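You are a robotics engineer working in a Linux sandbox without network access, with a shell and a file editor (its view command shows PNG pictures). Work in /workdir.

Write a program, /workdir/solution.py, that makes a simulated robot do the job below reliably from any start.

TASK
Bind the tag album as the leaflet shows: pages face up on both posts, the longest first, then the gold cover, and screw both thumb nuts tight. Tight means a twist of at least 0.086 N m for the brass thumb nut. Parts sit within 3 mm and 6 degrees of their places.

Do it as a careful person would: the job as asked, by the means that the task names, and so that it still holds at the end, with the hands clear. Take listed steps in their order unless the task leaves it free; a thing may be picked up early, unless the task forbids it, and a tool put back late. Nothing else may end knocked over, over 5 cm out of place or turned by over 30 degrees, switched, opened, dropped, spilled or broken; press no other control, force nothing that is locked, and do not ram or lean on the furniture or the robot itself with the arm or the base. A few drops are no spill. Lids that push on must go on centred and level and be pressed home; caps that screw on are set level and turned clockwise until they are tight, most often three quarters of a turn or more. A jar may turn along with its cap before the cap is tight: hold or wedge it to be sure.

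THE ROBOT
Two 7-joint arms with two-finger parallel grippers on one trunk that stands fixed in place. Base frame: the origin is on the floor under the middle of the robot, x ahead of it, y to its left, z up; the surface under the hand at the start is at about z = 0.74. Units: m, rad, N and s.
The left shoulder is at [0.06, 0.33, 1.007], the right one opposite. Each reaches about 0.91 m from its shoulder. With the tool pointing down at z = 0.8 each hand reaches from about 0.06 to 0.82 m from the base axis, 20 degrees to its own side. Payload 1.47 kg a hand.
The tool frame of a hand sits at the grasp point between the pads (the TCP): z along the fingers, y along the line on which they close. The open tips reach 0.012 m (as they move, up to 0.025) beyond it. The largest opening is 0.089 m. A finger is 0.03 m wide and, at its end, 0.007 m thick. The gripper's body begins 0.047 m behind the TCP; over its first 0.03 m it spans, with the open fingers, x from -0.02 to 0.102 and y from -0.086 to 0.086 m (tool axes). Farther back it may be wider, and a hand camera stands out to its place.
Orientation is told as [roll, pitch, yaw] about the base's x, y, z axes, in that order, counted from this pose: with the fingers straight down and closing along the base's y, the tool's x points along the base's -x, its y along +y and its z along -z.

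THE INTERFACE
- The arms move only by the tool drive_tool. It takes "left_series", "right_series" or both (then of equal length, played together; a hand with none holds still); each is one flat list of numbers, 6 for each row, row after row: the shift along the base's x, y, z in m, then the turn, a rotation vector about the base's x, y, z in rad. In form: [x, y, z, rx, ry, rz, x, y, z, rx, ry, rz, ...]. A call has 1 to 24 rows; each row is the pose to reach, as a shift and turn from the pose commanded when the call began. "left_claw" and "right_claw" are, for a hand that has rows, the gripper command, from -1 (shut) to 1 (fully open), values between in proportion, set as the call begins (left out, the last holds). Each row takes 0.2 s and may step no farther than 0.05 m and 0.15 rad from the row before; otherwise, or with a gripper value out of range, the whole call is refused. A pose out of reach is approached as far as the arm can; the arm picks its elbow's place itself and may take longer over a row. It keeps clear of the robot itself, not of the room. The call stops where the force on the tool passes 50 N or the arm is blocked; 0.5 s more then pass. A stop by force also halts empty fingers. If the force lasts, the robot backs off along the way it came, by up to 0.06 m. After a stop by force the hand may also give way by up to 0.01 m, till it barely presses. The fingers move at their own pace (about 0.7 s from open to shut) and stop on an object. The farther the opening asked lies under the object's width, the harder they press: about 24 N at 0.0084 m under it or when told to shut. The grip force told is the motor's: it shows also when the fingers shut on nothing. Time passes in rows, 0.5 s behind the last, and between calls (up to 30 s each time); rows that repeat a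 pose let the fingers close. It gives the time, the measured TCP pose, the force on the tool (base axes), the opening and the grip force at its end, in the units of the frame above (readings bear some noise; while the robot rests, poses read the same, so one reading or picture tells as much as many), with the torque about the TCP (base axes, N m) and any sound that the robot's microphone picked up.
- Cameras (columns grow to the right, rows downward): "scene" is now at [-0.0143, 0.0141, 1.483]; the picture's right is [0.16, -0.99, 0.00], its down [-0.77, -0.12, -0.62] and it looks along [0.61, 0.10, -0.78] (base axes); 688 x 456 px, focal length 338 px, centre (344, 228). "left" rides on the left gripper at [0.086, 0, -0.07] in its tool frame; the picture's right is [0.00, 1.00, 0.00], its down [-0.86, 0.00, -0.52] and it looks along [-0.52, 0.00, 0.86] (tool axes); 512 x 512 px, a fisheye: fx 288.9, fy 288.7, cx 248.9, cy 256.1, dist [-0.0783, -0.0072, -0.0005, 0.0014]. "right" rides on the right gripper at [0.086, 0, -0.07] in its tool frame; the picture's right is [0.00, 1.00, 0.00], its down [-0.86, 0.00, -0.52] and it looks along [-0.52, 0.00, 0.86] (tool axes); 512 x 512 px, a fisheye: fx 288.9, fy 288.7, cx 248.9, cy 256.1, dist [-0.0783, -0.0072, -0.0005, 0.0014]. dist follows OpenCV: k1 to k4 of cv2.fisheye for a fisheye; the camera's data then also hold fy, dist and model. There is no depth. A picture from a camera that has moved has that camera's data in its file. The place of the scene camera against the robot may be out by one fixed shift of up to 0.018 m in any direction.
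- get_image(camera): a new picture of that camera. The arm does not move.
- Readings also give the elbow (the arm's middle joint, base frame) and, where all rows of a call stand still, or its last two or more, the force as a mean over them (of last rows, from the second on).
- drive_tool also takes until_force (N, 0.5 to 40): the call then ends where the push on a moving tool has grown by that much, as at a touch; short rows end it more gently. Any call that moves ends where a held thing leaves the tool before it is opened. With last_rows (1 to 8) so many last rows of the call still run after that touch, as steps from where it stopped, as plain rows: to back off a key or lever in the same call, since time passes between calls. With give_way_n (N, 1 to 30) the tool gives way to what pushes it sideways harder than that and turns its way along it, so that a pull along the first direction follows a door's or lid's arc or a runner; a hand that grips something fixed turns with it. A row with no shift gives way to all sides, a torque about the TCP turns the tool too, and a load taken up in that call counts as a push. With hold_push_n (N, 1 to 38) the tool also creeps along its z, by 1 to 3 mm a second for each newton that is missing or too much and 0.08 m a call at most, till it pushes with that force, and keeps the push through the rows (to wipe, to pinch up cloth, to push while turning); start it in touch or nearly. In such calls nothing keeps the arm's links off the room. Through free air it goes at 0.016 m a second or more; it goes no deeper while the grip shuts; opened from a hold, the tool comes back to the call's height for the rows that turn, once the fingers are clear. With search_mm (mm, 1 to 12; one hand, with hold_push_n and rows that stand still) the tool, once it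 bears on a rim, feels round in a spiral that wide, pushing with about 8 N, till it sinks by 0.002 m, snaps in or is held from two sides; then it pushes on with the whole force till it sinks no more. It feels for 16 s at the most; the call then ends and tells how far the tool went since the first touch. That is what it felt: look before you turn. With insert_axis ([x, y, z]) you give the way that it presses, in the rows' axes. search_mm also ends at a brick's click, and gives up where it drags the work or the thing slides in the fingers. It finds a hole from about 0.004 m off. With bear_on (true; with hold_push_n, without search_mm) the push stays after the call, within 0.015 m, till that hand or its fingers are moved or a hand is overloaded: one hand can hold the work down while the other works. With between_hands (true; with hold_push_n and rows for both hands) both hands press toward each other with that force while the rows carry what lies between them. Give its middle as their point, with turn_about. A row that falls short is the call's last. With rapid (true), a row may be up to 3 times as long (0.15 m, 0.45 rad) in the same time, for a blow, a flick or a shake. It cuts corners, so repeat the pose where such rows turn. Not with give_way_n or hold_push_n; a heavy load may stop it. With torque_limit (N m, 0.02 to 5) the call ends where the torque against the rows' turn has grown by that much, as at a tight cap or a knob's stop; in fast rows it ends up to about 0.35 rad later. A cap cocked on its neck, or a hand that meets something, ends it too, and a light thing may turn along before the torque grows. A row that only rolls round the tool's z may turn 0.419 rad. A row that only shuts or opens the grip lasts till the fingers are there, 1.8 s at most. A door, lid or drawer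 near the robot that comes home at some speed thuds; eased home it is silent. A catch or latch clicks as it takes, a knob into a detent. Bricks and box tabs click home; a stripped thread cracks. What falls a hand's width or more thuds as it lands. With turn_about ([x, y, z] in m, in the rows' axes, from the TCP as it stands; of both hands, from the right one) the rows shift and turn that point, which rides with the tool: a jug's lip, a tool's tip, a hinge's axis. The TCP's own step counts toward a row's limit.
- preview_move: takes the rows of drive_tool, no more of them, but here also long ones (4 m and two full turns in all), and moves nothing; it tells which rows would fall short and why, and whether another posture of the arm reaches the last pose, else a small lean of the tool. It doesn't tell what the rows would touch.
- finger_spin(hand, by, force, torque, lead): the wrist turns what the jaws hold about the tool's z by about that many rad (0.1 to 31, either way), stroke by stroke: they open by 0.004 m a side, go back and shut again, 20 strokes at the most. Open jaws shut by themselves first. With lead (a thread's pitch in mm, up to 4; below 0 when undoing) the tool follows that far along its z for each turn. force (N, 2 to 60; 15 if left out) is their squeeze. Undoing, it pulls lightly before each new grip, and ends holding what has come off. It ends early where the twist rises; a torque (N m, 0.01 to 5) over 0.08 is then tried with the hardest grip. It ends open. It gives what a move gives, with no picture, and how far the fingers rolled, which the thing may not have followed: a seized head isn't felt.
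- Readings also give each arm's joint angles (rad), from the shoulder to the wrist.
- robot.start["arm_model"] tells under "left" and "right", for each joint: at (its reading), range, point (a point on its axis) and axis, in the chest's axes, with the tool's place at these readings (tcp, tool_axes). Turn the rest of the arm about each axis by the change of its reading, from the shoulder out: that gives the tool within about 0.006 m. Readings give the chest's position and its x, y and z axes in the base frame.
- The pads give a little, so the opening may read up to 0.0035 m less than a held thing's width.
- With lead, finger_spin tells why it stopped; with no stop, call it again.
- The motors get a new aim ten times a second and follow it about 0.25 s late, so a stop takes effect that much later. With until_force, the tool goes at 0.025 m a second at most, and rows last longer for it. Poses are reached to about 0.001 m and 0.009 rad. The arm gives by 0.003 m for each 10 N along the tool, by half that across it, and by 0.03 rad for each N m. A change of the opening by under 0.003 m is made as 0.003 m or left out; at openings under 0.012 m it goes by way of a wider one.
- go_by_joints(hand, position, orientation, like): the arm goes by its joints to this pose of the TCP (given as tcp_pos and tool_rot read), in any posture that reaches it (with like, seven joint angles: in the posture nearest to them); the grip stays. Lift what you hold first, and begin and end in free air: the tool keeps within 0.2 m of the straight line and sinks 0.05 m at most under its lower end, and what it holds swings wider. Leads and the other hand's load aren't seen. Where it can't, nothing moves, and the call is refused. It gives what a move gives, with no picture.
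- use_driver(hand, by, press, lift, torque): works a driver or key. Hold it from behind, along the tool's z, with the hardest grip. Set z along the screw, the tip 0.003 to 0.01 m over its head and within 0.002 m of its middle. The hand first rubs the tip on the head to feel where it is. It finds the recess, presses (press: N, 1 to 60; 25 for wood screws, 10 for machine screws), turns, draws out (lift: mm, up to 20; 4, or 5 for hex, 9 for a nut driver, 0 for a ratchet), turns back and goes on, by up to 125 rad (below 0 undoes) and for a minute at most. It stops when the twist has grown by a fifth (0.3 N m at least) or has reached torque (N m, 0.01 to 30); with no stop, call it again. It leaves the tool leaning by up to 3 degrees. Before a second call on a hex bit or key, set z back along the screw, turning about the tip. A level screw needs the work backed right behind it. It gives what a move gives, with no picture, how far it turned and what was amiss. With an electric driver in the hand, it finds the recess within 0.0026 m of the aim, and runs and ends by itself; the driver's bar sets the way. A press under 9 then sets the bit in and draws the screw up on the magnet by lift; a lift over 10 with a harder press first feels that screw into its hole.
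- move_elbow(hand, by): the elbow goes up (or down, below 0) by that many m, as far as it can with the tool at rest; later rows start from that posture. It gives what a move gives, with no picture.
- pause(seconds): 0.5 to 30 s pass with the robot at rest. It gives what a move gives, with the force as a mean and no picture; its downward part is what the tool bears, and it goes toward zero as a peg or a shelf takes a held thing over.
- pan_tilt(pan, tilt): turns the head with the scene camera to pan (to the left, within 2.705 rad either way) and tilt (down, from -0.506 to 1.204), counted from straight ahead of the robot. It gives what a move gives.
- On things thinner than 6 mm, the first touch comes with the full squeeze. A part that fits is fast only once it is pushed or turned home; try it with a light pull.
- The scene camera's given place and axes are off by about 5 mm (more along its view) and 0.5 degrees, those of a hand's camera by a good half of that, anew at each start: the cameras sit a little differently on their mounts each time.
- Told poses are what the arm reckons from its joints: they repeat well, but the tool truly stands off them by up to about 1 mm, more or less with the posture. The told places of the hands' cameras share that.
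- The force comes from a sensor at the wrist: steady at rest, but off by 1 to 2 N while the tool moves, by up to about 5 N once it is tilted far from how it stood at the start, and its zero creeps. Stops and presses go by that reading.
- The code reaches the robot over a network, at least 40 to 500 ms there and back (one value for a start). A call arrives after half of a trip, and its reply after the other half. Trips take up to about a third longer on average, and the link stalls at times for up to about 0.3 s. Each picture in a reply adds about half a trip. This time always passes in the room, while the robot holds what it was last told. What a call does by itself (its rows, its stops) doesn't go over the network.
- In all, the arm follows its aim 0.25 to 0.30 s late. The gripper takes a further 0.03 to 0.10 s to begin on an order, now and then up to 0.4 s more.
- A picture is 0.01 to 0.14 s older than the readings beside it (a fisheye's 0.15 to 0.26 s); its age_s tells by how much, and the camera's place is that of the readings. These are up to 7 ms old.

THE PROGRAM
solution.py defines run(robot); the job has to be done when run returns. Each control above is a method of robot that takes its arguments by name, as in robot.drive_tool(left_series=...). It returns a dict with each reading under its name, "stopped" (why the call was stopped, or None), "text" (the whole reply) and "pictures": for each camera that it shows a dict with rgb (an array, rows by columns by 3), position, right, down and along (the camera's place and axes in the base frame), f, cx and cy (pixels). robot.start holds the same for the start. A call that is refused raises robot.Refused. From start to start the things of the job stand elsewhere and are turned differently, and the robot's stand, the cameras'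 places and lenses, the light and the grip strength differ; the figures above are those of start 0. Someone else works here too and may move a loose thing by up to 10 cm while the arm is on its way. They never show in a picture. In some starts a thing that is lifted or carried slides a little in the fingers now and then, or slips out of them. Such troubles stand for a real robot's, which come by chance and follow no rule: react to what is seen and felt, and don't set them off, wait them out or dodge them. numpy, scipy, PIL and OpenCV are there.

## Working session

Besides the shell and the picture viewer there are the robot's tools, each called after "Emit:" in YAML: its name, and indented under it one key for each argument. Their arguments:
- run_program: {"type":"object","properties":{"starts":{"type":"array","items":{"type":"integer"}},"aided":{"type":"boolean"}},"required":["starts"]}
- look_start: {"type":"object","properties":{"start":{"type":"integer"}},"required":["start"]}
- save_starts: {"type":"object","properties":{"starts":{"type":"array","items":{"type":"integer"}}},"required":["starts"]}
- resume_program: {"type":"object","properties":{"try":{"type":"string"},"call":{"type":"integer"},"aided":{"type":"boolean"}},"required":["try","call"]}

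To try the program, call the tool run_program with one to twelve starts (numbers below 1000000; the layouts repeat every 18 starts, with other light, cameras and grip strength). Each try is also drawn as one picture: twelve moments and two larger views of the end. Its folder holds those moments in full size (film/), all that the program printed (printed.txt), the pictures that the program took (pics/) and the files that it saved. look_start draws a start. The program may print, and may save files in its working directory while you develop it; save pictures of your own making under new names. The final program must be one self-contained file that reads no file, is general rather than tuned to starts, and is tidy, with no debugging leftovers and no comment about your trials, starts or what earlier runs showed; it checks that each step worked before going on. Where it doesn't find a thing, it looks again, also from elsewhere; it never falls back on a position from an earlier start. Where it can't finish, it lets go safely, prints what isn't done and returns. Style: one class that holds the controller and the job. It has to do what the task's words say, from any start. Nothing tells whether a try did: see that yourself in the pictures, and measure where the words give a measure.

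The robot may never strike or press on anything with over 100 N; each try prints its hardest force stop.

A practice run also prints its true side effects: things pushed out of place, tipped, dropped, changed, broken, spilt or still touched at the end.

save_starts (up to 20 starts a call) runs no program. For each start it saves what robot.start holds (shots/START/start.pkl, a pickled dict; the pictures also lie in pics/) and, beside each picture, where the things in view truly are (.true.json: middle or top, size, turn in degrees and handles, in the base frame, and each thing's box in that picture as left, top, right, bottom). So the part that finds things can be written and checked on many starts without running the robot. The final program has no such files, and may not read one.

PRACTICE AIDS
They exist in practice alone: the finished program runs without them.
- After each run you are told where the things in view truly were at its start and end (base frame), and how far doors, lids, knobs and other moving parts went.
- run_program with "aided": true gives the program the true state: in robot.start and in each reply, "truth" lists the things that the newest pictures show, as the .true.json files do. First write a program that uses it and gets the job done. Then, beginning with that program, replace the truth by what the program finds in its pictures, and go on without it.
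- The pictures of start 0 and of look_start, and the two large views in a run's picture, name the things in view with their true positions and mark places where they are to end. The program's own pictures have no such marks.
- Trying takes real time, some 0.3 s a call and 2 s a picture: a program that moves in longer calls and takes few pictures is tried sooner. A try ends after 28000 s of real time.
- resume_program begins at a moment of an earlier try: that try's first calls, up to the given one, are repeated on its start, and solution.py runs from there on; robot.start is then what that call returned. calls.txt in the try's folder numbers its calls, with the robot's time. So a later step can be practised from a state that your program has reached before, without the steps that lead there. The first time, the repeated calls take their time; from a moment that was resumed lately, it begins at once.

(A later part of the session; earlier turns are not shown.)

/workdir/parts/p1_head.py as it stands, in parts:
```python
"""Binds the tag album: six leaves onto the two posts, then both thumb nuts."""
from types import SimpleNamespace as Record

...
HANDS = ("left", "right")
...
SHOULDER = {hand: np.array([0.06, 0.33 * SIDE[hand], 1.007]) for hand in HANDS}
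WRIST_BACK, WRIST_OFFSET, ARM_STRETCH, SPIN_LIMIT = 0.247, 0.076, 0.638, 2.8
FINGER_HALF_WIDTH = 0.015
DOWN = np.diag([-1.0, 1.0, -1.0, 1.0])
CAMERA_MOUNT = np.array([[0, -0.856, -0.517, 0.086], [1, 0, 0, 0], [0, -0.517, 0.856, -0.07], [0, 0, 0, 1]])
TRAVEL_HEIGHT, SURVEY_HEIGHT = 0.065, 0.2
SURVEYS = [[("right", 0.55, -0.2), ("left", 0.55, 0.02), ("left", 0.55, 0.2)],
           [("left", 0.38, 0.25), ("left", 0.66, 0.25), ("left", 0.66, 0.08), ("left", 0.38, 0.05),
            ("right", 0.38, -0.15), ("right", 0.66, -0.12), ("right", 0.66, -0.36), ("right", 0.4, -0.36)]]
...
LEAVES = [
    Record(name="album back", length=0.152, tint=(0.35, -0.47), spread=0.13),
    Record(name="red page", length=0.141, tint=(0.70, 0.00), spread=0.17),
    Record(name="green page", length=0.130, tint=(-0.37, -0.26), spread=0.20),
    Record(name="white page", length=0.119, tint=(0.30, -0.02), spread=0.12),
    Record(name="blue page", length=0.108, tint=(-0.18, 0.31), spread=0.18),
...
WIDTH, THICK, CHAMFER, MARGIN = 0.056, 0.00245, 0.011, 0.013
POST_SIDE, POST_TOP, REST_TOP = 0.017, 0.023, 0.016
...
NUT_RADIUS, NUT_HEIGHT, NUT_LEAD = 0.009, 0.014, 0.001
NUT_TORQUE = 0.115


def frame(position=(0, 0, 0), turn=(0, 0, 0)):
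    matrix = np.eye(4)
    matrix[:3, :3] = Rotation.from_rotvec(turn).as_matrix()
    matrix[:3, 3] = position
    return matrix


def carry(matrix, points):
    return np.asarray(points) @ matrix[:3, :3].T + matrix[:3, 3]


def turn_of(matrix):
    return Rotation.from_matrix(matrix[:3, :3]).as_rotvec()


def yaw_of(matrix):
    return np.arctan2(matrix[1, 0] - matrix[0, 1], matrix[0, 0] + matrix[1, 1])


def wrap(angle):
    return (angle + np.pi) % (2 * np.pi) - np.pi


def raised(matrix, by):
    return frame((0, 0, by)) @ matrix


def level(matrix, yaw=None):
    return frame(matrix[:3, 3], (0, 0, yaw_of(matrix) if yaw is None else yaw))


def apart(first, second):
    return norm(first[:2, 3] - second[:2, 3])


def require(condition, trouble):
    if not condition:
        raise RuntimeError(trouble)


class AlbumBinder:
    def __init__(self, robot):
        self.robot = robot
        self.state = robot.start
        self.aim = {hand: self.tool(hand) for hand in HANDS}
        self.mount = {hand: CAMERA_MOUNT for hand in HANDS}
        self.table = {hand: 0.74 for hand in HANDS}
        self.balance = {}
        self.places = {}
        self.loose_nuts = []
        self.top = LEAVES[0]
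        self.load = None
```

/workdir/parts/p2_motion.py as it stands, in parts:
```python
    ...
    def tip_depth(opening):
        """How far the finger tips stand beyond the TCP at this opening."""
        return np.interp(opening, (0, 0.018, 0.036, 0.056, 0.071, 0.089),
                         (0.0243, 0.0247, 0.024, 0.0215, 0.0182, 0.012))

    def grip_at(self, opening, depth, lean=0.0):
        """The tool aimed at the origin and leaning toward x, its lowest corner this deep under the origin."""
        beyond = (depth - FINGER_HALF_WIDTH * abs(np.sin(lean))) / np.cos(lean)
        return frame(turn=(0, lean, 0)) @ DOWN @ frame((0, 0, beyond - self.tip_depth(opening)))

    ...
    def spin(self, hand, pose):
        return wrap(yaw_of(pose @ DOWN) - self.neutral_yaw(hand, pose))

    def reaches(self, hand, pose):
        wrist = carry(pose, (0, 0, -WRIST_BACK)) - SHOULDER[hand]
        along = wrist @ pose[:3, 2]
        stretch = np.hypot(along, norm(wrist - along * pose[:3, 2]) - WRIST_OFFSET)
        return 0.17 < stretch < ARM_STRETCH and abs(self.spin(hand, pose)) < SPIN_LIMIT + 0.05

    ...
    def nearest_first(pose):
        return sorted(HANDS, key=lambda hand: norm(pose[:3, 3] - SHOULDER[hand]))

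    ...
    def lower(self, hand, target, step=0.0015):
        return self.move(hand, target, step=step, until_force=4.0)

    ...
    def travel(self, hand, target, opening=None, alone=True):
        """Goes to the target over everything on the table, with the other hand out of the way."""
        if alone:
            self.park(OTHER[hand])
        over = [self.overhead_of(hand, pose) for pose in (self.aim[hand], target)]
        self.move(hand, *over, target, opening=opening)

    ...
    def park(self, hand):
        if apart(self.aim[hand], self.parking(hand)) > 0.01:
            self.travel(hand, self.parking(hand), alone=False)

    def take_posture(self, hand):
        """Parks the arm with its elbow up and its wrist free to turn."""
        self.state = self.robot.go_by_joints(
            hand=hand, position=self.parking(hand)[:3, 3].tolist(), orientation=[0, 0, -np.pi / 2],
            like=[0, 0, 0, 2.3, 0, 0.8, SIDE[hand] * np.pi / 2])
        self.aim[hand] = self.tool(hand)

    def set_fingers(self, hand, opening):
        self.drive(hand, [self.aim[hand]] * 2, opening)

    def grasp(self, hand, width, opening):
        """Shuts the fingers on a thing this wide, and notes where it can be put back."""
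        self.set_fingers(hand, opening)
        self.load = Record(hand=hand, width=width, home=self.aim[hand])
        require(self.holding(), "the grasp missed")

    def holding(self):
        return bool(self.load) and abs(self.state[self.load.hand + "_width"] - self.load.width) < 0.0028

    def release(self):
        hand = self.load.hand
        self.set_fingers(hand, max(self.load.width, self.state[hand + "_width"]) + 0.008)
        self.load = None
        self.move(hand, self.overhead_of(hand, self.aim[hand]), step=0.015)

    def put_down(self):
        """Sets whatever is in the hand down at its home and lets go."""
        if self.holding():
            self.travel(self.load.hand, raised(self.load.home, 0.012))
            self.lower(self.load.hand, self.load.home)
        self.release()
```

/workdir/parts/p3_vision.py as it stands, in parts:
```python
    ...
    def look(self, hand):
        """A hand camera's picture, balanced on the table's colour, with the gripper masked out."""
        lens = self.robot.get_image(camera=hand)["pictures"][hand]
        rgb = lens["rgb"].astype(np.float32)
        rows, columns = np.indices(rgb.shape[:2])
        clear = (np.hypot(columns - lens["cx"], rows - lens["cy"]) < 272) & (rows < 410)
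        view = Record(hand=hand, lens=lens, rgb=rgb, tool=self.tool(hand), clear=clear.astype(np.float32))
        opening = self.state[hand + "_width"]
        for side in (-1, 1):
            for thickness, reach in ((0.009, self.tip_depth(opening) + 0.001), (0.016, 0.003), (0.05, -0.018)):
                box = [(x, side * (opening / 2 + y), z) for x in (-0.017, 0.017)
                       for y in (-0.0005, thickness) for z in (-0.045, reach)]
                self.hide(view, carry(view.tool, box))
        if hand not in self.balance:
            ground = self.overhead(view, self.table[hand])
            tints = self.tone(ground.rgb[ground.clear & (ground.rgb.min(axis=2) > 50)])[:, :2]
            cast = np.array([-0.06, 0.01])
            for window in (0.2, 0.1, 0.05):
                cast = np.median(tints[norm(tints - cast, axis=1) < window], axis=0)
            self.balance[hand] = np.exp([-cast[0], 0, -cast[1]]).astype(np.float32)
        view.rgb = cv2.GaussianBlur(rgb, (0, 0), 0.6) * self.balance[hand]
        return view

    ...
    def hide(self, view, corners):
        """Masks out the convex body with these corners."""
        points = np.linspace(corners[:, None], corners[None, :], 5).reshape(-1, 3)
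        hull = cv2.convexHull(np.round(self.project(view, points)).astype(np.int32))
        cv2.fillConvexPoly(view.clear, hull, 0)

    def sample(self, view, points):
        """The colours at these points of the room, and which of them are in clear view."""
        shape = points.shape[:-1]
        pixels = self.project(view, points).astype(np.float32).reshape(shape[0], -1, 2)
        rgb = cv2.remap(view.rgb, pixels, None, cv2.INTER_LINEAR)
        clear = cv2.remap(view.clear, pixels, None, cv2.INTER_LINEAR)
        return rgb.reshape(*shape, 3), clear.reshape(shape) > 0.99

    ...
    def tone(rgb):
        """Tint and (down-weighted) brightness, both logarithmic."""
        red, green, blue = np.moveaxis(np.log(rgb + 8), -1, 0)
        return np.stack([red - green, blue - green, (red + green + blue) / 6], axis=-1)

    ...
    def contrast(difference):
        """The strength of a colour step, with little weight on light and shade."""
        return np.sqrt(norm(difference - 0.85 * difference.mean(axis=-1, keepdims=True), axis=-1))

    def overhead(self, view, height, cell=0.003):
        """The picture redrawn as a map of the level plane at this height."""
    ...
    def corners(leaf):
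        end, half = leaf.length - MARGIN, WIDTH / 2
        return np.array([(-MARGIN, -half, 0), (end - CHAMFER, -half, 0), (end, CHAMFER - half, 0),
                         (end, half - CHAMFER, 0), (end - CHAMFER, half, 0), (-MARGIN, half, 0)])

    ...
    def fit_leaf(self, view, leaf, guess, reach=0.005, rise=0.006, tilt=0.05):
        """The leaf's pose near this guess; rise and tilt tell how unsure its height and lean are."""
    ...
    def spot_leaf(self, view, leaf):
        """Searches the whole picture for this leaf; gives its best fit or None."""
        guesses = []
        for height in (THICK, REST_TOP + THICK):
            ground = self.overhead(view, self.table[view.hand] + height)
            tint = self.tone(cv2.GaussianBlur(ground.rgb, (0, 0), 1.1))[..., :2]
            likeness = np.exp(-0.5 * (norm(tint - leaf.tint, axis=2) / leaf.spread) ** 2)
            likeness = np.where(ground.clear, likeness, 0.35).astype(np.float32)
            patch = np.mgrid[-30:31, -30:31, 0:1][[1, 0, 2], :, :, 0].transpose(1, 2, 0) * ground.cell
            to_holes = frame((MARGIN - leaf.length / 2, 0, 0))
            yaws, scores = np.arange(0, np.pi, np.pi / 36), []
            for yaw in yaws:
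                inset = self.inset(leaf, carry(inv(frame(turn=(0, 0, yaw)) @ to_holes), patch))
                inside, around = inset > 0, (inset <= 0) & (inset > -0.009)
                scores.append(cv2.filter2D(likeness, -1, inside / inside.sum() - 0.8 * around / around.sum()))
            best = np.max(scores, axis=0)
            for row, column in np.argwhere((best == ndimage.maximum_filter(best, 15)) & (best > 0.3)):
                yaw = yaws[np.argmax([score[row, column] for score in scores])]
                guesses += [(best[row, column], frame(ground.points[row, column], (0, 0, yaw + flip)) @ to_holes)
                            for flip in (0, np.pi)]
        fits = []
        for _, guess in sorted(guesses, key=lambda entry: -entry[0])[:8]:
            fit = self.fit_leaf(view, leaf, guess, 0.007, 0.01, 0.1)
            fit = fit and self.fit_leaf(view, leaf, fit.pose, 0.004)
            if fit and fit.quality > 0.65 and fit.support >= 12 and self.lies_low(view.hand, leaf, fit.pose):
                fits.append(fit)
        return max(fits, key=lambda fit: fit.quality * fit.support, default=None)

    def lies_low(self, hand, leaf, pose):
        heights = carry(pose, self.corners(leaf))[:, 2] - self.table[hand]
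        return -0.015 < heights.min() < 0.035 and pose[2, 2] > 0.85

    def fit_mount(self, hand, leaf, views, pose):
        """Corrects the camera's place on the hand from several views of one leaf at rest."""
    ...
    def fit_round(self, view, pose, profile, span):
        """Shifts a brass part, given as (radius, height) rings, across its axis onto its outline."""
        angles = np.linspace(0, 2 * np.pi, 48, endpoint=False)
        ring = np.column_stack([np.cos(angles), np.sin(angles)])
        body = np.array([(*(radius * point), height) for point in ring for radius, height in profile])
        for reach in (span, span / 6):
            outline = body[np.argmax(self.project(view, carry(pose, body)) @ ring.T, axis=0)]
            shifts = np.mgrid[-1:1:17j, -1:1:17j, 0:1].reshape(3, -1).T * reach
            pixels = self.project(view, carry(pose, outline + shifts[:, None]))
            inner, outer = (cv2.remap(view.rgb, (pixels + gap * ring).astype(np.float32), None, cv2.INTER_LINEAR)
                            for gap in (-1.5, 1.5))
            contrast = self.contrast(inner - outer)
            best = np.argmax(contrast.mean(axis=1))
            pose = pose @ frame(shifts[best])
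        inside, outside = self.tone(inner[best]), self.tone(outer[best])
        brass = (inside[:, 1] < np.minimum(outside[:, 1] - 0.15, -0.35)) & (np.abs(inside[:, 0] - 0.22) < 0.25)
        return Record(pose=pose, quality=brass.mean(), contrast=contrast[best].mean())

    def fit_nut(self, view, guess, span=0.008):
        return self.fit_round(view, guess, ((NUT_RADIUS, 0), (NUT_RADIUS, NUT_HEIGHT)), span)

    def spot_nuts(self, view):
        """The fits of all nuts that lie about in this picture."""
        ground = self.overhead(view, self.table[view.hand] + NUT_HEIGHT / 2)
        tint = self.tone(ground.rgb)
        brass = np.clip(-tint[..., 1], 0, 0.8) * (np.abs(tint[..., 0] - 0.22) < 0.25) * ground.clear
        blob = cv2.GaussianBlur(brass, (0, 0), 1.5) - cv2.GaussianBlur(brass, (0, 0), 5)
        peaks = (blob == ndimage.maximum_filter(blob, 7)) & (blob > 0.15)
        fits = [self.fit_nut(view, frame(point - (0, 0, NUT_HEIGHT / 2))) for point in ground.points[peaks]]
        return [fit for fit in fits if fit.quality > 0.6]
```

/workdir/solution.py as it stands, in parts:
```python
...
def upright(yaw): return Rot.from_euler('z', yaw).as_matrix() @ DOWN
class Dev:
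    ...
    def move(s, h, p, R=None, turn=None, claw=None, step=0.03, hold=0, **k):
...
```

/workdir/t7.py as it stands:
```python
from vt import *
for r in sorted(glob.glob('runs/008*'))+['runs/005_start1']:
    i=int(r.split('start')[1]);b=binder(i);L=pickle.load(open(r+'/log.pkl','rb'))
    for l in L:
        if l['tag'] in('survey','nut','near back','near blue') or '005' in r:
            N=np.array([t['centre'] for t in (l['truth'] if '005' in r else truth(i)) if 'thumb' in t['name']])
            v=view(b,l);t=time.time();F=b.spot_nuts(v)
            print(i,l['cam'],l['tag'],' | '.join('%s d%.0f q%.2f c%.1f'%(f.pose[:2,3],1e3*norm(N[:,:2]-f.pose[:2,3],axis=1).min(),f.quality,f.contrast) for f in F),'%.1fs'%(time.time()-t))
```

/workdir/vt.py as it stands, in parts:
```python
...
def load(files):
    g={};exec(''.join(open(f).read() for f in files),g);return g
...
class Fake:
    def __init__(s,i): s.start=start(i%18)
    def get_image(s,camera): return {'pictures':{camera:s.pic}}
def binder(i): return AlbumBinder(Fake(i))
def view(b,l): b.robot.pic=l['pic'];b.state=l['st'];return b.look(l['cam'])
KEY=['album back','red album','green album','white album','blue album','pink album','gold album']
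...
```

```bash
cd /workdir && python3 - <<'E'
s=open('parts/p3_vision.py').read()
s=s.replace("((NUT_RADIUS, 0), (NUT_RADIUS, NUT_HEIGHT))","NUT_PROFILE").replace("for gap in (-1.5, 1.5))","for gap in (-2, 2))")
s=s.replace("        return Record(pose=pose, quality=brass.mean(), contrast=contrast[best].mean())",
"        return Record(pose=pose, quality=brass.mean(), contrast=contrast[best].mean(),\n                      score=np.mean(brass * (outside[:, 1] - inside[:, 1])))")
s=s.replace('''            if fit and fit.quality > 0.65 and fit.support >= 12 and self.lies_low(view.hand, leaf, fit.pose):
                fits.append(fit)
        return max(fits, key=lambda fit: fit.quality * fit.support, default=None)
''','''            if fit and fit.quality > 0.7 and fit.support >= 12 and self.lies_low(view.hand, leaf, fit.pose):
                fit.score = fit.quality ** 2 * fit.support * (1 - norm(fit.pose[:2, 2]))
                fits.append(fit)
        return fits

    def track_leaf(self, view, leaf, guess, rise, tilt):
        """The leaf's pose if it lies near this guess with its square end in view."""
        for reach in (0.004, 0.009):
            fit = self.fit_leaf(view, leaf, guess, reach, rise, tilt)
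            if fit and fit.quality > 0.75 and fit.spine >= 4:
                return fit.pose
        raise RuntimeError(f"the {leaf.name} is not where it was expected")
''').replace('"""Searches the whole picture for this leaf; gives its best fit or None."""','"""The fits of all that looks like this leaf in the picture."""')
open('parts/p3_vision.py','w').write(s)
s=open('parts/p1_head.py').read()
s=s.replace("NUT_TORQUE = 0.115\n","NUT_PROFILE = ((0.0085, 0.0013), (0.0085, 0.0131))\nNUT_TORQUE = 0.115\nNUT = Record(name=\"thumb nut\")\n").replace("self.loose_nuts = []","self.views = []")
open('parts/p1_head.py','w').write(s)
E
cat > parts/p4_job.py <<'E'
    # ---------------------------------------------------------------- finding things

    def note(self, thing, views):
        """Remembers where these pictures show the thing best; tells whether they show it."""
        fits = [fit for view in views
                for fit in (self.spot_nuts(view) if thing is NUT else self.spot_leaf(view, thing))]
        if fits:
            self.places[thing.name] = max(fits, key=lambda fit: fit.score).pose
        return bool(fits)

    def search(self, *things):
        """Looks over the table, from more places if need be, for those things whose place is unknown."""
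        missing = [thing for thing in things if thing.name not in self.places]
        for spots in SURVEYS:
            if missing:
                self.views = [self.look_down(*spot) for spot in spots]
                missing = [thing for thing in missing if not self.note(thing, self.views)]
        require(not missing, "not found: " + ", ".join(thing.name for thing in missing))

    def look_down(self, hand, x, y):
        self.travel(hand, frame((x, y, self.table[hand] + SURVEY_HEIGHT), (0, 0, -np.pi / 2)) @ DOWN)
        return self.look(hand)

    def close_in(self, thing, plan):
        """Follows the thing until it is seen from its planned hover; gives the plan for taking it there."""
        for _ in range(4):
            self.search(self.top, thing)
            first = plan()
            guess = self.places.pop(thing.name)
            self.travel(first.hand, first.hover, first.opening)
            view = self.look(first.hand)
            if self.note(thing, [view]) and apart(self.places[thing.name], guess) < 0.015:
                return plan(view)
        raise RuntimeError(f"the {thing.name} was not seen from close by")

    def bare(self, rgb):
        """Which of these colours are those of the bare table."""
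        return (norm(self.tone(rgb)[..., :2], axis=-1) < 0.12) & (rgb[..., 1] > 35)

    def calibrate(self, hand):
        """Measures the place of the hand's camera and the table's height on the nearest page."""
        self.search(*LEAVES)
        leaf = min(LEAVES[1:], key=lambda page: norm(self.places[page.name][:3, 3] - SHOULDER[hand]))
        pose, views = level(self.places.pop(leaf.name)), []
        middle = pose @ frame((leaf.length / 2 - MARGIN, 0, 0))
        for yaw, roll, lean in ((0, 0, 0), (-1.3, -0.35, 0), (-2.6, 0, 0), (-1.3, 0, 0.4), (0, 0, -0.35), (0, 0, 0.4)):
            aimed = middle @ frame(turn=(roll, lean, 0)) @ frame(turn=(0, 0, yaw)) @ DOWN
            self.travel(hand, aimed @ frame((-0.05, 0, -0.08)))
            views.append(self.look(hand))
        pose = self.fit_mount(hand, leaf, views, pose)
        require(pose is not None, f"the views of the {leaf.name} do not agree")
        self.places[leaf.name] = pose
        underside = carry(pose, (leaf.length / 2 - MARGIN, 0, -THICK))[2]
        self.table[hand] = min(underside, underside - REST_TOP, key=lambda top: abs(top - self.table[hand]))

    # ---------------------------------------------------------------- pages

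    def album(self, hand, height):
        """The level frame between the posts at this height over the table."""
        pose = level(self.places[self.top.name])
        return raised(pose, self.table[hand] + height - pose[2, 3])

    def stack_height(self):
        return THICK * (LEAVES.index(self.top) + 1)

    def lookout(self, hand):
        """Where a carried leaf leaves the posts in the camera's view."""
        return self.album(hand, POST_TOP + THICK + 0.008) @ frame((0.035, 0, 0))

    def find_posts(self, view):
        """The level frame between the posts' tips."""
        guess = self.album(view.hand, self.stack_height())
        del self.places[self.top.name]
        face = level(self.track_leaf(view, self.top, guess, 0.002, 0.004))
        self.places[self.top.name] = face
        free = POST_TOP - self.stack_height()
        profile = ((0.0023, 0.0005), (0.0023, free - 0.001))
        first, second = (self.fit_round(view, face @ frame((0, side * POST_SIDE, 0)), profile, 0.001).pose[:3, 3]
                         for side in (-1, 1))
        self.trace("posts", carry(inv(face), [first, second])[:, :2] - [(0, -POST_SIDE), (0, POST_SIDE)])
        return raised(face, free)

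    def plan_leaf(self, leaf, shift, view=None):
        """A hand and its grip (the tool in the leaf's frame) that serve for both taking and threading."""
        pose = self.places[leaf.name]
        middle = frame((leaf.length / 2 - MARGIN + shift, 0, 0))
        for hand in [view.hand] if view else self.nearest_first(pose @ middle):
            on_rest = (abs((pose @ middle)[2, 3] - self.table[hand] - REST_TOP - THICK) < 0.004
                       and apart(pose, self.places[self.top.name]) > 0.07)
            for lean in (0, -0.1, 0.1, -0.2, 0.2, -0.3, 0.3):
                depth = THICK + (0.004 + 0.01 * abs(lean) if on_rest else 0.0003)
                grip = middle @ self.grip_at(WIDTH, depth, lean)
                hover = raised(level(pose) @ grip, 0.045)
                if all(self.reaches(hand, tool) for tool in (hover, self.lookout(hand) @ grip,
                                                             self.album(hand, POST_TOP) @ grip)):
                    return Record(hand=hand, grip=grip, hover=hover, opening=WIDTH + 0.009)
        raise RuntimeError(f"no hand reaches both the {leaf.name} and the album")

    def take(self, thing, plan, width, opening):
        target = self.places.pop(thing.name) @ plan.grip
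        self.move(plan.hand, raised(target, 0.035), raised(target, 0.016))
        self.lower(plan.hand, target, 0.003)
        require(self.tool(plan.hand)[2, 3] - target[2, 3] < 0.004, f"something is in the way at the {thing.name}")
        self.grasp(plan.hand, width, opening)

    def held_leaf(self, hand, leaf, grip):
        """A picture with the held leaf masked out, and the leaf's pose in it."""
        require(self.holding(), f"the {leaf.name} slipped out")
        view = self.look(hand)
        pose = self.track_leaf(view, leaf, view.tool @ inv(grip), 0.004, 0.08)
        self.hide(view, carry(pose, np.vstack([self.corners(leaf) - (0.001, 0, z) for z in (0, THICK)])))
        return view, pose

    def thread(self, hand, leaf, grip):
        """Lowers the held leaf until the posts are in its holes; gives the frame between their tips."""
        self.travel(hand, self.lookout(hand) @ grip)
        for _ in range(4):
            view, pose = self.held_leaf(hand, leaf, grip)
            self.trace("slid", pose, view.tool @ inv(grip))
            grip, tips = inv(pose) @ view.tool, self.find_posts(view)
            finger_ends = [(x, 0, self.tip_depth(WIDTH)) for x in (-FINGER_HALF_WIDTH, FINGER_HALF_WIDTH)]
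            depth = max(THICK, -carry(grip, finger_ends)[:, 2].min())
            above = raised(tips, THICK + 0.004) @ grip
            self.move(hand, raised(above, 0.003), above, step=0.015)
            self.lower(hand, raised(tips, self.stack_height() - POST_TOP + depth + 0.0003) @ grip)
            view, pose = self.held_leaf(hand, leaf, grip)
            self.trace("lowered", pose, tips)
            if pose[2, 3] - THICK < tips[2, 3] - 0.0015 and apart(pose, tips) < 0.003:
                return tips
            grip = inv(pose) @ view.tool
            self.move(hand, raised(tips, THICK + 0.008) @ grip, self.lookout(hand) @ grip, step=0.008)
        raise RuntimeError(f"the {leaf.name} did not go onto the posts")

    def is_bound(self, hand, leaf):
        """Whether the leaf, as last seen by this hand, lies flat and square on the stack."""
        gap = inv(self.album(hand, self.stack_height() + THICK)) @ self.places[leaf.name]
        turn = turn_of(gap)
        return norm(gap[:2, 3]) < 0.005 and abs(gap[2, 3]) < 0.0025 and norm(turn[:2]) < 0.04 and abs(turn[2]) < 0.1

    def bind(self, leaf, attempt):
        shift = (0, 0, -0.012, 0.012)[attempt % 4]
        plan = self.close_in(leaf, lambda view=None: self.plan_leaf(leaf, shift, view))
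        if not self.is_bound(plan.hand, leaf):
            self.take(leaf, plan, WIDTH, WIDTH - 0.004)
            tips = self.thread(plan.hand, leaf, plan.grip)
            self.release()
            seat = raised(tips, self.stack_height() + THICK - POST_TOP)
            self.places[leaf.name] = self.track_leaf(self.look(plan.hand), leaf, seat, 0.004, 0.05)
            self.trace("after", self.places[leaf.name], seat)
            require(self.is_bound(plan.hand, leaf), f"the {leaf.name} does not lie flat on the stack")
        self.top = leaf

    # ---------------------------------------------------------------- thumb nuts

    def plan_nut(self, view=None):
        """A hand and its grip on the nut: upright with the left hand if it can be, fingers on bare table."""
        nut = self.places[NUT.name]
        feet = np.array([(x, y, 0.025) for x in (-0.015, 0, 0.015) for y in (-0.025, -0.017, 0.017, 0.025)])

        def crowding(grip):
            rgb, clear = self.sample(view, carry(nut @ grip, feet))
            return np.sum(clear & ~self.bare(rgb))

        for lean in (0, -0.15, -0.3, -0.4, 0.3, 0.6):
            for hand in [view.hand] if view else self.nearest_first(nut) if lean else HANDS:
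                grips = [frame((0, 0, NUT_HEIGHT / 2), (0, 0, turn - np.pi / 2))
                         @ self.grip_at(2 * NUT_RADIUS, 0.004 + 0.005 * abs(lean), lean)
                         for turn in sorted(np.arange(-15, 16) * 0.2, key=lambda turn: abs(turn - 0.05))]
                grips = [grip for grip in grips if self.reaches(hand, raised(nut @ grip, 0.05))]
                if grips:
                    grip = min(grips, key=crowding) if view else grips[0]
                    hovers = [raised(nut @ grip @ frame((-back, 0, 0)), 0.05) for back in (0.06, 0.03, 0)]
                    hover = next(pose for pose in hovers if self.reaches(hand, pose))
                    return Record(hand=hand, grip=grip, hover=hover, opening=0.03, direct=hand == "left" and not lean)
        raise RuntimeError("no hand reaches the thumb nut")

    def handy_spot(self, plan):
        """A free place on the table near the album, where the left hand can take the nut upright."""
        spots = []
        for view in self.views:
            ground = self.overhead(view, self.table[plan.hand])
            room = ndimage.distance_transform_edt(np.pad(ground.clear & self.bare(ground.rgb), 1))[1:-1, 1:-1]
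            spots += list(ground.points[::3, ::3][room[::3, ::3] * ground.cell > 0.04])
        album = self.album(plan.hand, 0)[:3, 3]
        for spot in sorted(spots, key=lambda point: norm(point - album) + 0.5 * point[0]):
            hover = frame(spot + (0, -0.06, 0.08), (0, 0, -np.pi / 2)) @ DOWN
            for turn in (0, -0.4, 0.4):
                home = frame(spot, (0, 0, turn)) @ plan.grip
                if self.reaches("left", hover) and self.reaches(plan.hand, raised(home, 0.05)):
                    return home
        raise RuntimeError("there is no free place for the thumb nut")

    def fetch_nut(self):
        """Gets a nut upright into the left hand, by way of a handier place if need be; gives the grip."""
        for _ in range(3):
            plan = self.close_in(NUT, self.plan_nut)
            nut, home = self.places[NUT.name], None if plan.direct else self.handy_spot(plan)
            self.take(NUT, plan, 2 * NUT_RADIUS, 0)
            if plan.direct:
                tool = self.tool("left")
                grip = inv(level(nut, yaw_of(tool @ DOWN))) @ tool
                return frame((grip[0, 3], 0, grip[2, 3])) @ DOWN
            self.load.home = home
            self.put_down()
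            self.places[NUT.name] = level(home @ inv(plan.grip), 0)
        raise RuntimeError("the thumb nut did not come within reach")

    def set_nut(self, side, grip):
        """Sets the held nut on a post's tip; gives the grip as last seen."""
        view = self.look("left")
        self.trace("nut gripped", self.fit_nut(view, view.tool @ inv(grip)).pose, view.tool @ inv(grip))
        self.travel("left", self.album("left", POST_TOP + 0.02) @ frame((0.035, -0.05, 0)) @ grip)
        view = self.look("left")
        require(self.holding(), "the thumb nut slipped out")
        nut = self.fit_nut(view, view.tool @ inv(grip))
        self.trace("nut carried", nut.pose, view.tool @ inv(grip))
        grip = inv(nut.pose) @ view.tool
        tip = self.find_posts(view) @ frame((0, side * POST_SIDE, 0))
        self.move("left", raised(tip, 0.02) @ grip, raised(tip, 0.003) @ grip, step=0.015)
        touched = self.lower("left", raised(tip, -0.0035) @ grip, 0.0006)
        self.trace("nut set", self.tool("left") @ inv(grip), tip)
        require(touched, "the thumb nut missed its post")
        return grip

    def hold_album(self):
        """Presses the album's pointed end to the table with the right hand's finger tips."""
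        opening = 0.018
        point = self.album("right", 2 * THICK) @ frame((LEAVES[1].length - MARGIN - 0.006, 0, 0))
        tool = point @ frame(turn=(0, 0.6, 0)) @ DOWN @ frame((FINGER_HALF_WIDTH, 0, -self.tip_depth(opening)))
        self.travel("right", raised(tool, 0.012), opening, alone=False)
        require(self.lower("right", raised(tool, -0.004)), "the right hand did not meet the album")
        self.drive("right", [self.aim["right"]] * 6, hold_push_n=10, bear_on=True, insert_axis=[0, 0, -1])

    def swing(self, nut, grip, angle, lead=0.0, step=0.35, **options):
        """Turns the left hand about the nut's axis; gives the nut's frame as it then stands."""
        angles = np.linspace(0, angle, int(abs(angle) / step) + 2)[1:]
        poses = [nut @ frame((0, 0, lead * turn / (2 * np.pi)), (0, 0, turn)) @ grip for turn in angles]
        stopped = self.drive("left", poses, **options)
        turn = angle / 2 + wrap(yaw_of(self.tool("left") @ inv(grip)) - yaw_of(nut) - angle / 2)
        return nut @ frame((0, 0, lead * turn / (2 * np.pi)), (0, 0, turn)), abs(turn), bool(stopped)

    def screw(self, grip):
        """Turns the nut down stroke by stroke until it has twice withstood the torque."""
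        nut = level(self.tool("left") @ inv(grip))
        along = yaw_of(nut)
        back = min(1.4, SPIN_LIMIT - self.spin("left", self.aim["left"]))
        self.load.home = None
        self.hold_album()
        total, withstood = 0.0, 0
        for _ in range(30):
            stroke = min(1.7 + wrap(yaw_of(nut) - along), 1.2 if withstood else 3.0)
            nut, turned, tight = self.swing(nut, grip, -stroke, NUT_LEAD, 0.1 if withstood else 0.35,
                                            torque_limit=NUT_TORQUE)
            total, withstood = total + turned, withstood + 1 if tight else 0
            self.trace("stroke", total)
            if withstood == 2 or total > 45:
                break
            self.set_fingers("left", 2 * NUT_RADIUS + 0.006)
            nut = self.swing(nut, grip, min(3.0, back - wrap(yaw_of(nut) - along)))[0]
            self.set_fingers("left", 0)
            require(self.holding(), "the thumb nut fell off its post")
        require(withstood == 2 and total > 15, "the thumb nut did not screw down")

    def fasten(self, side, attempt):
        self.screw(self.set_nut(side, self.fetch_nut()))

    # ---------------------------------------------------------------- the job

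    def let_go(self):
        if self.load and self.load.home is None:
            self.release()
        elif self.load:
            self.put_down()

    def persist(self, step):
        for attempt in range(6):
            try:
                self.let_go()
                return step(attempt)
            except RuntimeError as trouble:
                print(f"Setback: {trouble}.")
        raise RuntimeError("too many setbacks")

    def run(self):
        steps = [(f"measuring the {hand} camera", lambda _, hand=hand: self.calibrate(hand)) for hand in HANDS]
        steps += [(f"binding the {leaf.name}", partial(self.bind, leaf)) for leaf in LEAVES[1:]]
        steps += [(f"screwing on the {name} thumb nut", partial(self.fasten, side))
                  for name, side in (("first", 1), ("second", -1))]
        try:
            for hand in reversed(HANDS):
                self.take_posture(hand)
            while steps:
                self.persist(steps[0][1])
                steps.pop(0)
        except (RuntimeError, self.robot.Refused) as trouble:
            print(f"Stopped: {trouble}. Not done: {', '.join(name for name, _ in steps)}.")
        self.let_go()
        for hand in HANDS:
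            self.park(hand)


def run(robot):
    AlbumBinder(robot).run()
E
sed -i 's/^from types import SimpleNamespace as Record/from functools import partial\nfrom types import SimpleNamespace as Record/' parts/p1_head.py
cat > dev_tail.py <<'E'


import pickle, traceback
class Dev(AlbumBinder):
    def __init__(s, robot):
        s.log, s.lines, s.truth = [], [], None
        super().__init__(robot)
    def say(s, text): s.lines.append('%6.1f %s' % (s.state['time'], text))
    def trace(s, tag, a=None, b=None):
        h = s.load.hand if s.load else 'left'
        if b is not None:
            d = inv(b) @ a; t = '%s mm %s deg' % (np.round(d[:3, 3]*1e3, 2), np.round(np.degrees(turn_of(d)), 1))
        elif np.ndim(a): t = str(np.round(np.ravel(a)*1e3, 2))
        else: t = str(a if isinstance(a, str) or a is None else round(a, 2))
        st = s.state
        s.say('%s %s | F%s Tz%.2f w%.4f g%.0f %s' % (tag, t, st[h+'_contact_force'], st[h+'_wrist_torque'][2], st[h+'_width'], st[h+'_grasp_force'], (st['stopped'] or '')[:60]))
    def drive(s, hand, poses, opening=None, **o):
        r = super().drive(hand, poses, opening, **o)
        g = inv(poses[-1]) @ s.tool(hand)
        if (r and 'torque_limit' not in o) or (not r and norm(g[:3, 3]) > .002):
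            s.say('   drive %s gap %s %s F%s %s' % (hand, np.round(g[:3, 3]*1e3, 1), o, s.state[hand+'_contact_force'], r))
        return r
    def look(s, hand):
        v = super().look(hand)
        tag = '/'.join(f.name for f in traceback.extract_stack()[-3:-1])
        s.log.append(dict(tag=tag, cam=hand, pic=dict(v.lens), st={k: x for k, x in s.state.items() if k != 'pictures'}, mount=dict(s.mount), table=dict(s.table), balance=dict(s.balance), top=LEAVES.index(s.top), places=dict(s.places)))
        return v
    def note(s, thing, views):
        r = super().note(thing, views); P = s.places.get(thing.name)
        s.say('#%d note %s %s' % (len(s.log)-1, thing.name, r and (np.round(P[:3, 3], 4), np.round(np.degrees([yaw_of(P), np.arccos(P[2, 2])]), 1))))
        return r
    def calibrate(s, hand):
        super().calibrate(hand); s.trace('mount %s table %.4f' % (hand, s.table[hand]), s.mount[hand], CAMERA_MOUNT)
    def take(s, thing, plan, *a):
        s.say('take %s %s lean %.2f' % (thing.name, plan.hand, np.arccos(-plan.grip[2, 2]))); super().take(thing, plan, *a); s.trace('took')
    def persist(s, step):
        def wrapped(n):
            try: return step(n)
            except RuntimeError as e: s.say('#%d SETBACK %s' % (len(s.log)-1, e)); raise
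        return super().persist(wrapped)
def run(robot):
    d = Dev(robot)
    try: d.run()
    finally:
        pickle.dump(d.log, open('log.pkl', 'wb')); open('trace.txt', 'w').write('\n'.join(d.lines)+'\n')
E
cat > mk.sh <<'E'
#!/bin/sh
cat parts/p*.py dev_tail.py > solution.py && python3 -m py_compile solution.py && wc -l solution.py
E
chmod +x mk.sh; ./mk.sh; sed -i 's/q%.2f c%.1f/q%.2f s%.2f/; s/f.quality,f.contrast/f.quality,f.score/' t7.py; python3 t7.py; df -h /workdir | tail -1
```

```text
832 solution.py
11 left survey [0.47 0.05] d1 q1.00 s0.77 | [0.83 0.22] d3 q1.00 s0.84 0.1s
11 left near back [0.47 0.05] d2 q1.00 s0.76 0.0s
11 left nut [0.47 0.05] d1 q1.00 s0.74 0.1s
11 left nut [0.83 0.22] d2 q1.00 s0.76 0.0s
11 right survey  0.1s
11 right near blue  0.1s
11 right near back [ 0.58 -0.17] d246 q0.62 s0.21 | [0.48 0.05] d4 q0.98 s0.61 0.0s
12 left survey [ 0.61 -0.  ] d4 q1.00 s0.68 | [0.4  0.13] d3 q1.00 s0.69 0.1s
12 left near back [0.4  0.13] d3 q1.00 s0.69 0.0s
12 left nut [ 0.61 -0.  ] d2 q1.00 s0.65 0.1s
12 left nut [0.4  0.13] d2 q1.00 s0.64 0.0s
12 right survey [ 0.61 -0.01] d5 q0.71 s0.47 0.1s
12 right near blue  0.1s
12 right near back [0.4  0.13] d4 q1.00 s0.78 0.0s
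17 left survey [ 0.53 -0.09] d2 q1.00 s0.70 0.1s
17 left near back [ 0.53 -0.09] d5 q1.00 s0.76 0.0s
17 right survey [ 0.67 -0.35] d1 q1.00 s0.79 | [ 0.7  -0.31] d48 q0.75 s0.40 | [ 0.67 -0.31] d40 q0.60 s0.34 | [ 0.53 -0.09] d5 q1.00 s0.93 0.1s
17 right near blue  0.1s
17 right near back [ 0.53 -0.09] d6 q1.00 s0.76 0.0s
17 right nut [ 0.53 -0.09] d5 q1.00 s0.70 0.0s
3 left survey [ 0.83 -0.04] d195 q0.62 s0.28 | [0.51 0.04] d9 q1.00 s0.62 | [0.91 0.05] d242 q0.67 s0.29 0.1s
3 left near back [0.52 0.03] d6 q0.98 s0.55 | [0.66 0.06] d5 q0.85 s0.50 0.0s
3 left nut [0.52 0.03] d6 q1.00 s0.59 | [0.67 0.06] d5 q0.96 s0.56 0.1s
3 left nut [0.51 0.04] d6 q1.00 s0.56 | [0.66 0.06] d8 q1.00 s0.64 0.0s
3 right survey [ 0.65 -0.21] d270 q0.65 s0.32 | [ 0.66 -0.14] d204 q0.60 s0.33 0.1s
3 right near blue  0.1s
3 right near back [0.51 0.03] d3 q1.00 s0.73 | [0.67 0.06] d2 q1.00 s0.71 0.1s
5 left survey [0.5  0.04] d5 q1.00 s0.75 | [0.77 0.05] d7 q1.00 s0.77 0.1s
5 left near back [0.51 0.03] d3 q1.00 s0.67 | [0.77 0.05] d7 q1.00 s0.76 0.0s
5 left nut [0.51 0.04] d5 q1.00 s0.66 | [0.77 0.05] d6 q1.00 s0.69 | [0.91 0.05] d144 q0.77 s0.25 0.1s
5 left nut [0.5  0.03] d4 q1.00 s0.64 0.0s
5 right survey  0.1s
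5 right near blue  0.1s
5 right near back [0.51 0.02] d8 q1.00 s0.60 | [0.78 0.04] d10 q1.00 s0.66 0.0s
6 left survey [ 0.51 -0.2 ] d5 q1.00 s0.69 0.1s
6 left near back [ 0.71 -0.13] d3 q1.00 s0.75 0.0s
6 right survey [ 0.66 -0.36] d215 q0.77 s0.42 | [ 0.67 -0.3 ] d172 q0.60 s0.29 | [ 0.51 -0.21] d3 q1.00 s0.81 | [ 0.83 -0.17] d128 q0.62 s0.26 | [ 0.71 -0.13] d3 q1.00 s0.77 0.1s
6 right near blue  0.0s
6 right near back [ 0.71 -0.13] d4 q1.00 s0.68 0.0s
6 right nut [ 0.51 -0.2 ] d5 q1.00 s0.69 | [ 0.71 -0.13] d3 q1.00 s0.62 | [ 0.89 -0.07] d191 q0.62 s0.37 0.1s
6 right nut [ 0.51 -0.21] d3 q1.00 s0.65 0.0s
1 left nutlow [0.39 0.02] d3 q1.00 s0.62 0.0s
1 left nutheld [ 0.39 -0.02] d37 q0.69 s0.39 | [ 0.39 -0.01] d25 q0.77 s0.39 0.0s
1 left nutnear [0.55 0.1 ] d49 q0.71 s0.42 0.0s
1 left nutover [0.56 0.09] d71 q0.65 s0.37 0.0s
1 left set  0.0s
1 left spin [0.56 0.19] d22 q0.60 s0.35 0.1s
1 left spin  0.1s
/dev/vda        252G  1.8G   80G   3% /
```

```bash
cd /workdir && python3 - <<'E'
s=open('parts/p3_vision.py').read()
s=s.replace("if fit.quality > 0.6]","if fit.quality > 0.8]")
s=s.replace('''        lens = self.robot.get_image''','''        self.state = self.robot.pause(seconds=0.5)
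        lens = self.robot.get_image''')
open('parts/p3_vision.py','w').write(s)
s=open('parts/p4_job.py').read()
s=s.replace("def note(self, thing, views):","def note(self, thing, views, guess=None):")
s=s.replace('''        if fits:
            self.places[thing.name] = max(fits, key''','''        expected = [fit for fit in fits if guess is not None and apart(fit.pose, guess) < 0.02 and thing is NUT]
        if fits:
            self.places[thing.name] = max(expected or fits, key''').replace("self.note(thing, [view]) and","self.note(thing, [view], guess) and")
open('parts/p4_job.py','w').write(s)
s=open('dev_tail.py').read()
s=s.replace("def note(s, thing, views):","def note(s, thing, *a):").replace("super().note(thing, views)","super().note(thing, *a)")
open('dev_tail.py','w').write(s)
s=open('vt.py').read()
s=s.replace("    def get_image","    def pause(s,seconds): return s.st\n    def get_image").replace("b.state=l['st'];","b.robot.st=l['st'];[setattr(b,k,dict(l[k])) for k in('mount','table','balance','places') if k in l];b.top=LEAVES[l.get('top',0)];")
open('vt.py','w').write(s)
E
./mk.sh
```

```text
834 solution.py
```

Emit:
run_program:
  starts: [0,1,6,11]

```text
start 0: the program ran to its end; ended at 611 s after 359 calls; force stops 0; side effects: none; picture: runs/009_start0/film.png
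truly, at the start (base frame, m): album back middle [0.605, 0.097, 0.751], turned -59.0 degrees; red album page middle [0.541, -0.122, 0.757], turned -98.0 degrees; green album page middle [0.719, 0.261, 0.757], turned -88.0 degrees; white album page middle [0.547, 0.254, 0.757], turned -88.0 degrees; blue album page middle [0.712, -0.145, 0.757], turned -98.0 degrees; pink album page middle [0.633, 0.257, 0.757], turned -88.0 degrees; gold album cover middle [0.626, -0.133, 0.757], turned -98.0 degrees; brass thumb nut middle [0.39, 0.074, 0.747], turned 51.0 degrees; brass thumb nut middle [0.642, -0.026, 0.747], turned 168.0 degrees; page rest middle [0.633, 0.257, 0.748], turned -88.0 degrees; white joy topper middle [0.555, -0.29, 0.765], turned -90.0 degrees; page rest middle [0.626, -0.133, 0.748], turned -98.0 degrees; rainbow trimmings board middle [0.64, -0.29, 0.751], turned -90.0 degrees; silver jewel middle [0.63, -0.33, 0.765], turned -90.0 degrees; thick rainbow tag middle [0.705, -0.257, 0.763], turned -90.0 degrees; berry sprig middle [0.685, -0.33, 0.765], turned -90.0 degrees
truly, at the end (base frame, m): album back middle [0.606, 0.098, 0.751], turned -60.0 degrees; red album page middle [0.602, 0.102, 0.744], turned -61.0 degrees; green album page middle [0.599, 0.107, 0.746], turned -61.0 degrees; white album page middle [0.597, 0.112, 0.749], turned -61.0 degrees; blue album page middle [0.593, 0.116, 0.751], turned -61.0 degrees; pink album page middle [0.591, 0.121, 0.753], turned -61.0 degrees; gold album cover middle [0.588, 0.126, 0.756], turned -62.0 degrees; brass thumb nut middle [0.56, 0.144, 0.764], turned -70.0 degrees; brass thumb nut middle [0.589, 0.161, 0.764], turned 51.0 degrees; white joy topper middle [0.555, -0.29, 0.765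], turned -90.0 degrees; silver jewel middle [0.63, -0.33, 0.765], turned -90.0 degrees; page rest middle [0.633, 0.257, 0.748], turned -88.0 degrees; rainbow trimmings board middle [0.64, -0.29, 0.751], turned -90.0 degrees; berry sprig middle [0.685, -0.33, 0.765], turned -90.0 degrees; burgundy trimmings board middle [0.64, -0.66, 0.751], turned -90.0 degrees; sample card middle [0.735, -0.475, 0.745], turned -90.0 degrees

start 1: the program ran to its end; ended at 505 s after 281 calls; force stops 0; side effects: none; picture: runs/009_start1/film.png
truly, at the start (base frame, m): album back middle [0.57, 0.098, 0.751], turned -95.0 degrees; red album page middle [0.507, -0.119, 0.757], turned -90.0 degrees; green album page middle [0.66, 0.279, 0.757], turned -90.0 degrees; white album page middle [0.488, 0.28, 0.757], turned -90.0 degrees; blue album page middle [0.679, -0.118, 0.757], turned -90.0 degrees; pink album page middle [0.574, 0.279, 0.757], turned -90.0 degrees; gold album cover middle [0.593, -0.119, 0.757], turned -90.0 degrees; brass thumb nut middle [0.479, 0.038, 0.747], turned -18.0 degrees; brass thumb nut middle [0.616, -0.195, 0.747], turned 153.0 degrees; page rest middle [0.574, 0.279, 0.748], turned -90.0 degrees; white joy topper middle [0.505, -0.29, 0.765], turned -90.0 degrees; silver jewel middle [0.58, -0.33, 0.765], turned -90.0 degrees; page rest middle [0.593, -0.119, 0.748], turned -90.0 degrees; rainbow trimmings board middle [0.59, -0.29, 0.751], turned -90.0 degrees; thick rainbow tag middle [0.655, -0.257, 0.763], turned -90.0 degrees; berry sprig middle [0.635, -0.329, 0.765], turned -90.0 degrees
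truly, at the end (base frame, m): album back middle [0.465, -0.025, 0.754], turned -93.0 degrees; red album page middle [0.464, -0.02, 0.747], turned -95.0 degrees; green album page middle [0.464, -0.014, 0.749], turned -95.0 degrees; white album page middle [0.465, -0.008, 0.751], turned -95.0 degrees; blue album page middle [0.464, -0.003, 0.753], turned -96.0 degrees; pink album page middle [0.464, 0.003, 0.756], turned -96.0 degrees; gold album cover middle [0.466, 0.009, 0.758], turned -94.0 degrees; brass thumb nut middle [0.486, 0.037, 0.769], turned 176.0 degrees; brass thumb nut middle [0.503, 0.128, 0.749], turned 1.0 degrees; white joy topper middle [0.505, -0.29, 0.765], turned -90.0 degrees; silver jewel middle [0.58, -0.33, 0.765], turned -90.0 degrees; page rest middle [0.574, 0.279, 0.748], turned -90.0 degrees; rainbow trimmings board middle [0.59, -0.29, 0.751], turned -90.0 degrees; berry sprig middle [0.635, -0.329, 0.765], turned -90.0 degrees; burgundy trimmings board middle [0.59, -0.66, 0.751], turned -90.0 degrees; sample card middle [0.685, -0.475, 0.745], turned -90.0 degrees
Setback: the thumb nut missed its post.
Setback: the gold cover is not where it was expected.
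Stopped: row 1 steps farther than a row can; nothing moved. Not done: screwing on the first thumb nut, screwing on the second thumb nut.

start 6: the program ran to its end; ended at 814 s after 480 calls; force stops 0; side effects: none; picture: runs/009_start6/film.png
truly, at the start (base frame, m): album back middle [0.621, -0.135, 0.751], turned -93.0 degrees; red album page middle [0.558, -0.318, 0.757], turned -93.0 degrees; green album page middle [0.716, 0.0, 0.757], turned -97.0 degrees; white album page middle [0.545, 0.02, 0.757], turned -97.0 degrees; blue album page middle [0.73, -0.328, 0.757], turned -93.0 degrees; pink album page middle [0.631, 0.01, 0.757], turned -97.0 degrees; gold album cover middle [0.644, -0.323, 0.757], turned -93.0 degrees; brass thumb nut middle [0.709, -0.131, 0.747], turned -128.0 degrees; brass thumb nut middle [0.51, -0.206, 0.747], turned -148.0 degrees; white joy topper middle [0.555, -0.49, 0.765], turned -90.0 degrees; rainbow trimmings board middle [0.64, -0.49, 0.751], turned -90.0 degrees; page rest middle [0.644, -0.323, 0.748], turned -93.0 degrees; thick rainbow tag middle [0.705, -0.457, 0.763], turned -90.0 degrees; berry sprig middle [0.685, -0.53, 0.765], turned -90.0 degrees; page rest middle [0.631, 0.01, 0.748], turned -97.0 degrees; fir sprig middle [0.74, -0.529, 0.765], turned -90.0 degrees
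truly, at the end (base frame, m): album back middle [0.539, -0.142, 0.76], turned -90.0 degrees; red album page middle [0.54, -0.138, 0.751], turned -90.0 degrees; green album page middle [0.54, -0.132, 0.753], turned -90.0 degrees; white album page middle [0.54, -0.126, 0.755], turned -90.0 degrees; blue album page middle [0.54, -0.121, 0.757], turned -90.0 degrees; pink album page middle [0.54, -0.115, 0.759], turned -89.0 degrees; gold album cover middle [0.54, -0.109, 0.761], turned -89.0 degrees; brass thumb nut middle [0.556, -0.078, 0.77], turned -123.0 degrees; brass thumb nut middle [0.51, -0.206, 0.747], turned -148.0 degrees; white joy topper middle [0.555, -0.49, 0.765], turned -90.0 degrees; silver jewel middle [0.63, -0.53, 0.765], turned -90.0 degrees; rainbow trimmings board middle [0.64, -0.49, 0.751], turned -90.0 degrees; page rest middle [0.644, -0.323, 0.748], turned -93.0 degrees; berry sprig middle [0.685, -0.53, 0.765], turned -90.0 degrees; thick rainbow tag middle [0.705, -0.457, 0.763], turned -90.0 degrees; fir sprig middle [0.74, -0.529, 0.765], turned -90.0 degrees
Setback: the thumb nut missed its post.
Setback: the thumb nut was not seen from close by.
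Setback: the thumb nut was not seen from close by.
Setback: the thumb nut was not seen from close by.
Setback: the thumb nut was not seen from close by.
Setback: the thumb nut was not seen from close by.
Stopped: too many setbacks. Not done: screwing on the first thumb nut, screwing on the second thumb nut.

start 11: the program ran to its end; ended at 508 s after 301 calls; force stops 0; side effects: none; picture: runs/009_start11/film.png
truly, at the start (base frame, m): album back middle [0.602, 0.001, 0.751], turned -71.0 degrees; red album page middle [0.518, -0.178, 0.757], turned -92.0 degrees; green album page middle [0.732, 0.147, 0.757], turned -100.0 degrees; white album page middle [0.563, 0.178, 0.757], turned -100.0 degrees; blue album page middle [0.69, -0.183, 0.757], turned -92.0 degrees; pink album page middle [0.648, 0.162, 0.757], turned -100.0 degrees; gold album cover middle [0.604, -0.181, 0.757], turned -92.0 degrees; brass thumb nut middle [0.474, 0.054, 0.747], turned -32.0 degrees; brass thumb nut middle [0.831, 0.218, 0.747], turned -27.0 degrees; page rest middle [0.604, -0.181, 0.748], turned -92.0 degrees; white joy topper middle [0.555, -0.34, 0.765], turned -90.0 degrees; rainbow trimmings board middle [0.64, -0.34, 0.751], turned -90.0 degrees; page rest middle [0.648, 0.162, 0.748], turned -100.0 degrees; thick rainbow tag middle [0.705, -0.307, 0.763], turned -90.0 degrees; berry sprig middle [0.685, -0.379, 0.765], turned -90.0 degrees
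truly, at the end (base frame, m): album back middle [0.459, -0.011, 0.751], turned -90.0 degrees; red album page middle [0.459, -0.006, 0.744], turned -91.0 degrees; green album page middle [0.46, 0.0, 0.746], turned -90.0 degrees; white album page middle [0.46, 0.006, 0.749], turned -90.0 degrees; blue album page middle [0.46, 0.011, 0.751], turned -90.0 degrees; pink album page middle [0.46, 0.017, 0.754], turned -90.0 degrees; gold album cover middle [0.459, 0.022, 0.756], turned -90.0 degrees; brass thumb nut middle [0.476, 0.052, 0.768], turned -156.0 degrees; brass thumb nut middle [0.505, 0.068, 0.747], turned 107.0 degrees; white joy topper middle [0.555, -0.34, 0.765], turned -90.0 degrees; silver jewel middle [0.63, -0.38, 0.765], turned -90.0 degrees; rainbow trimmings board middle [0.64, -0.34, 0.751], turned -90.0 degrees; berry sprig middle [0.685, -0.379, 0.765], turned -90.0 degrees; thick rainbow tag middle [0.705, -0.307, 0.763], turned -90.0 degrees; page rest middle [0.604, -0.181, 0.748], turned -92.0 degrees; page rest middle [0.648, 0.162, 0.748], turned -100.0 degrees
Setback: the thumb nut missed its post.
Setback: the gold cover is not where it was expected.
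Stopped: row 1 steps farther than a row can; nothing moved. Not done: screwing on the first thumb nut, screwing on the second thumb nut.
```

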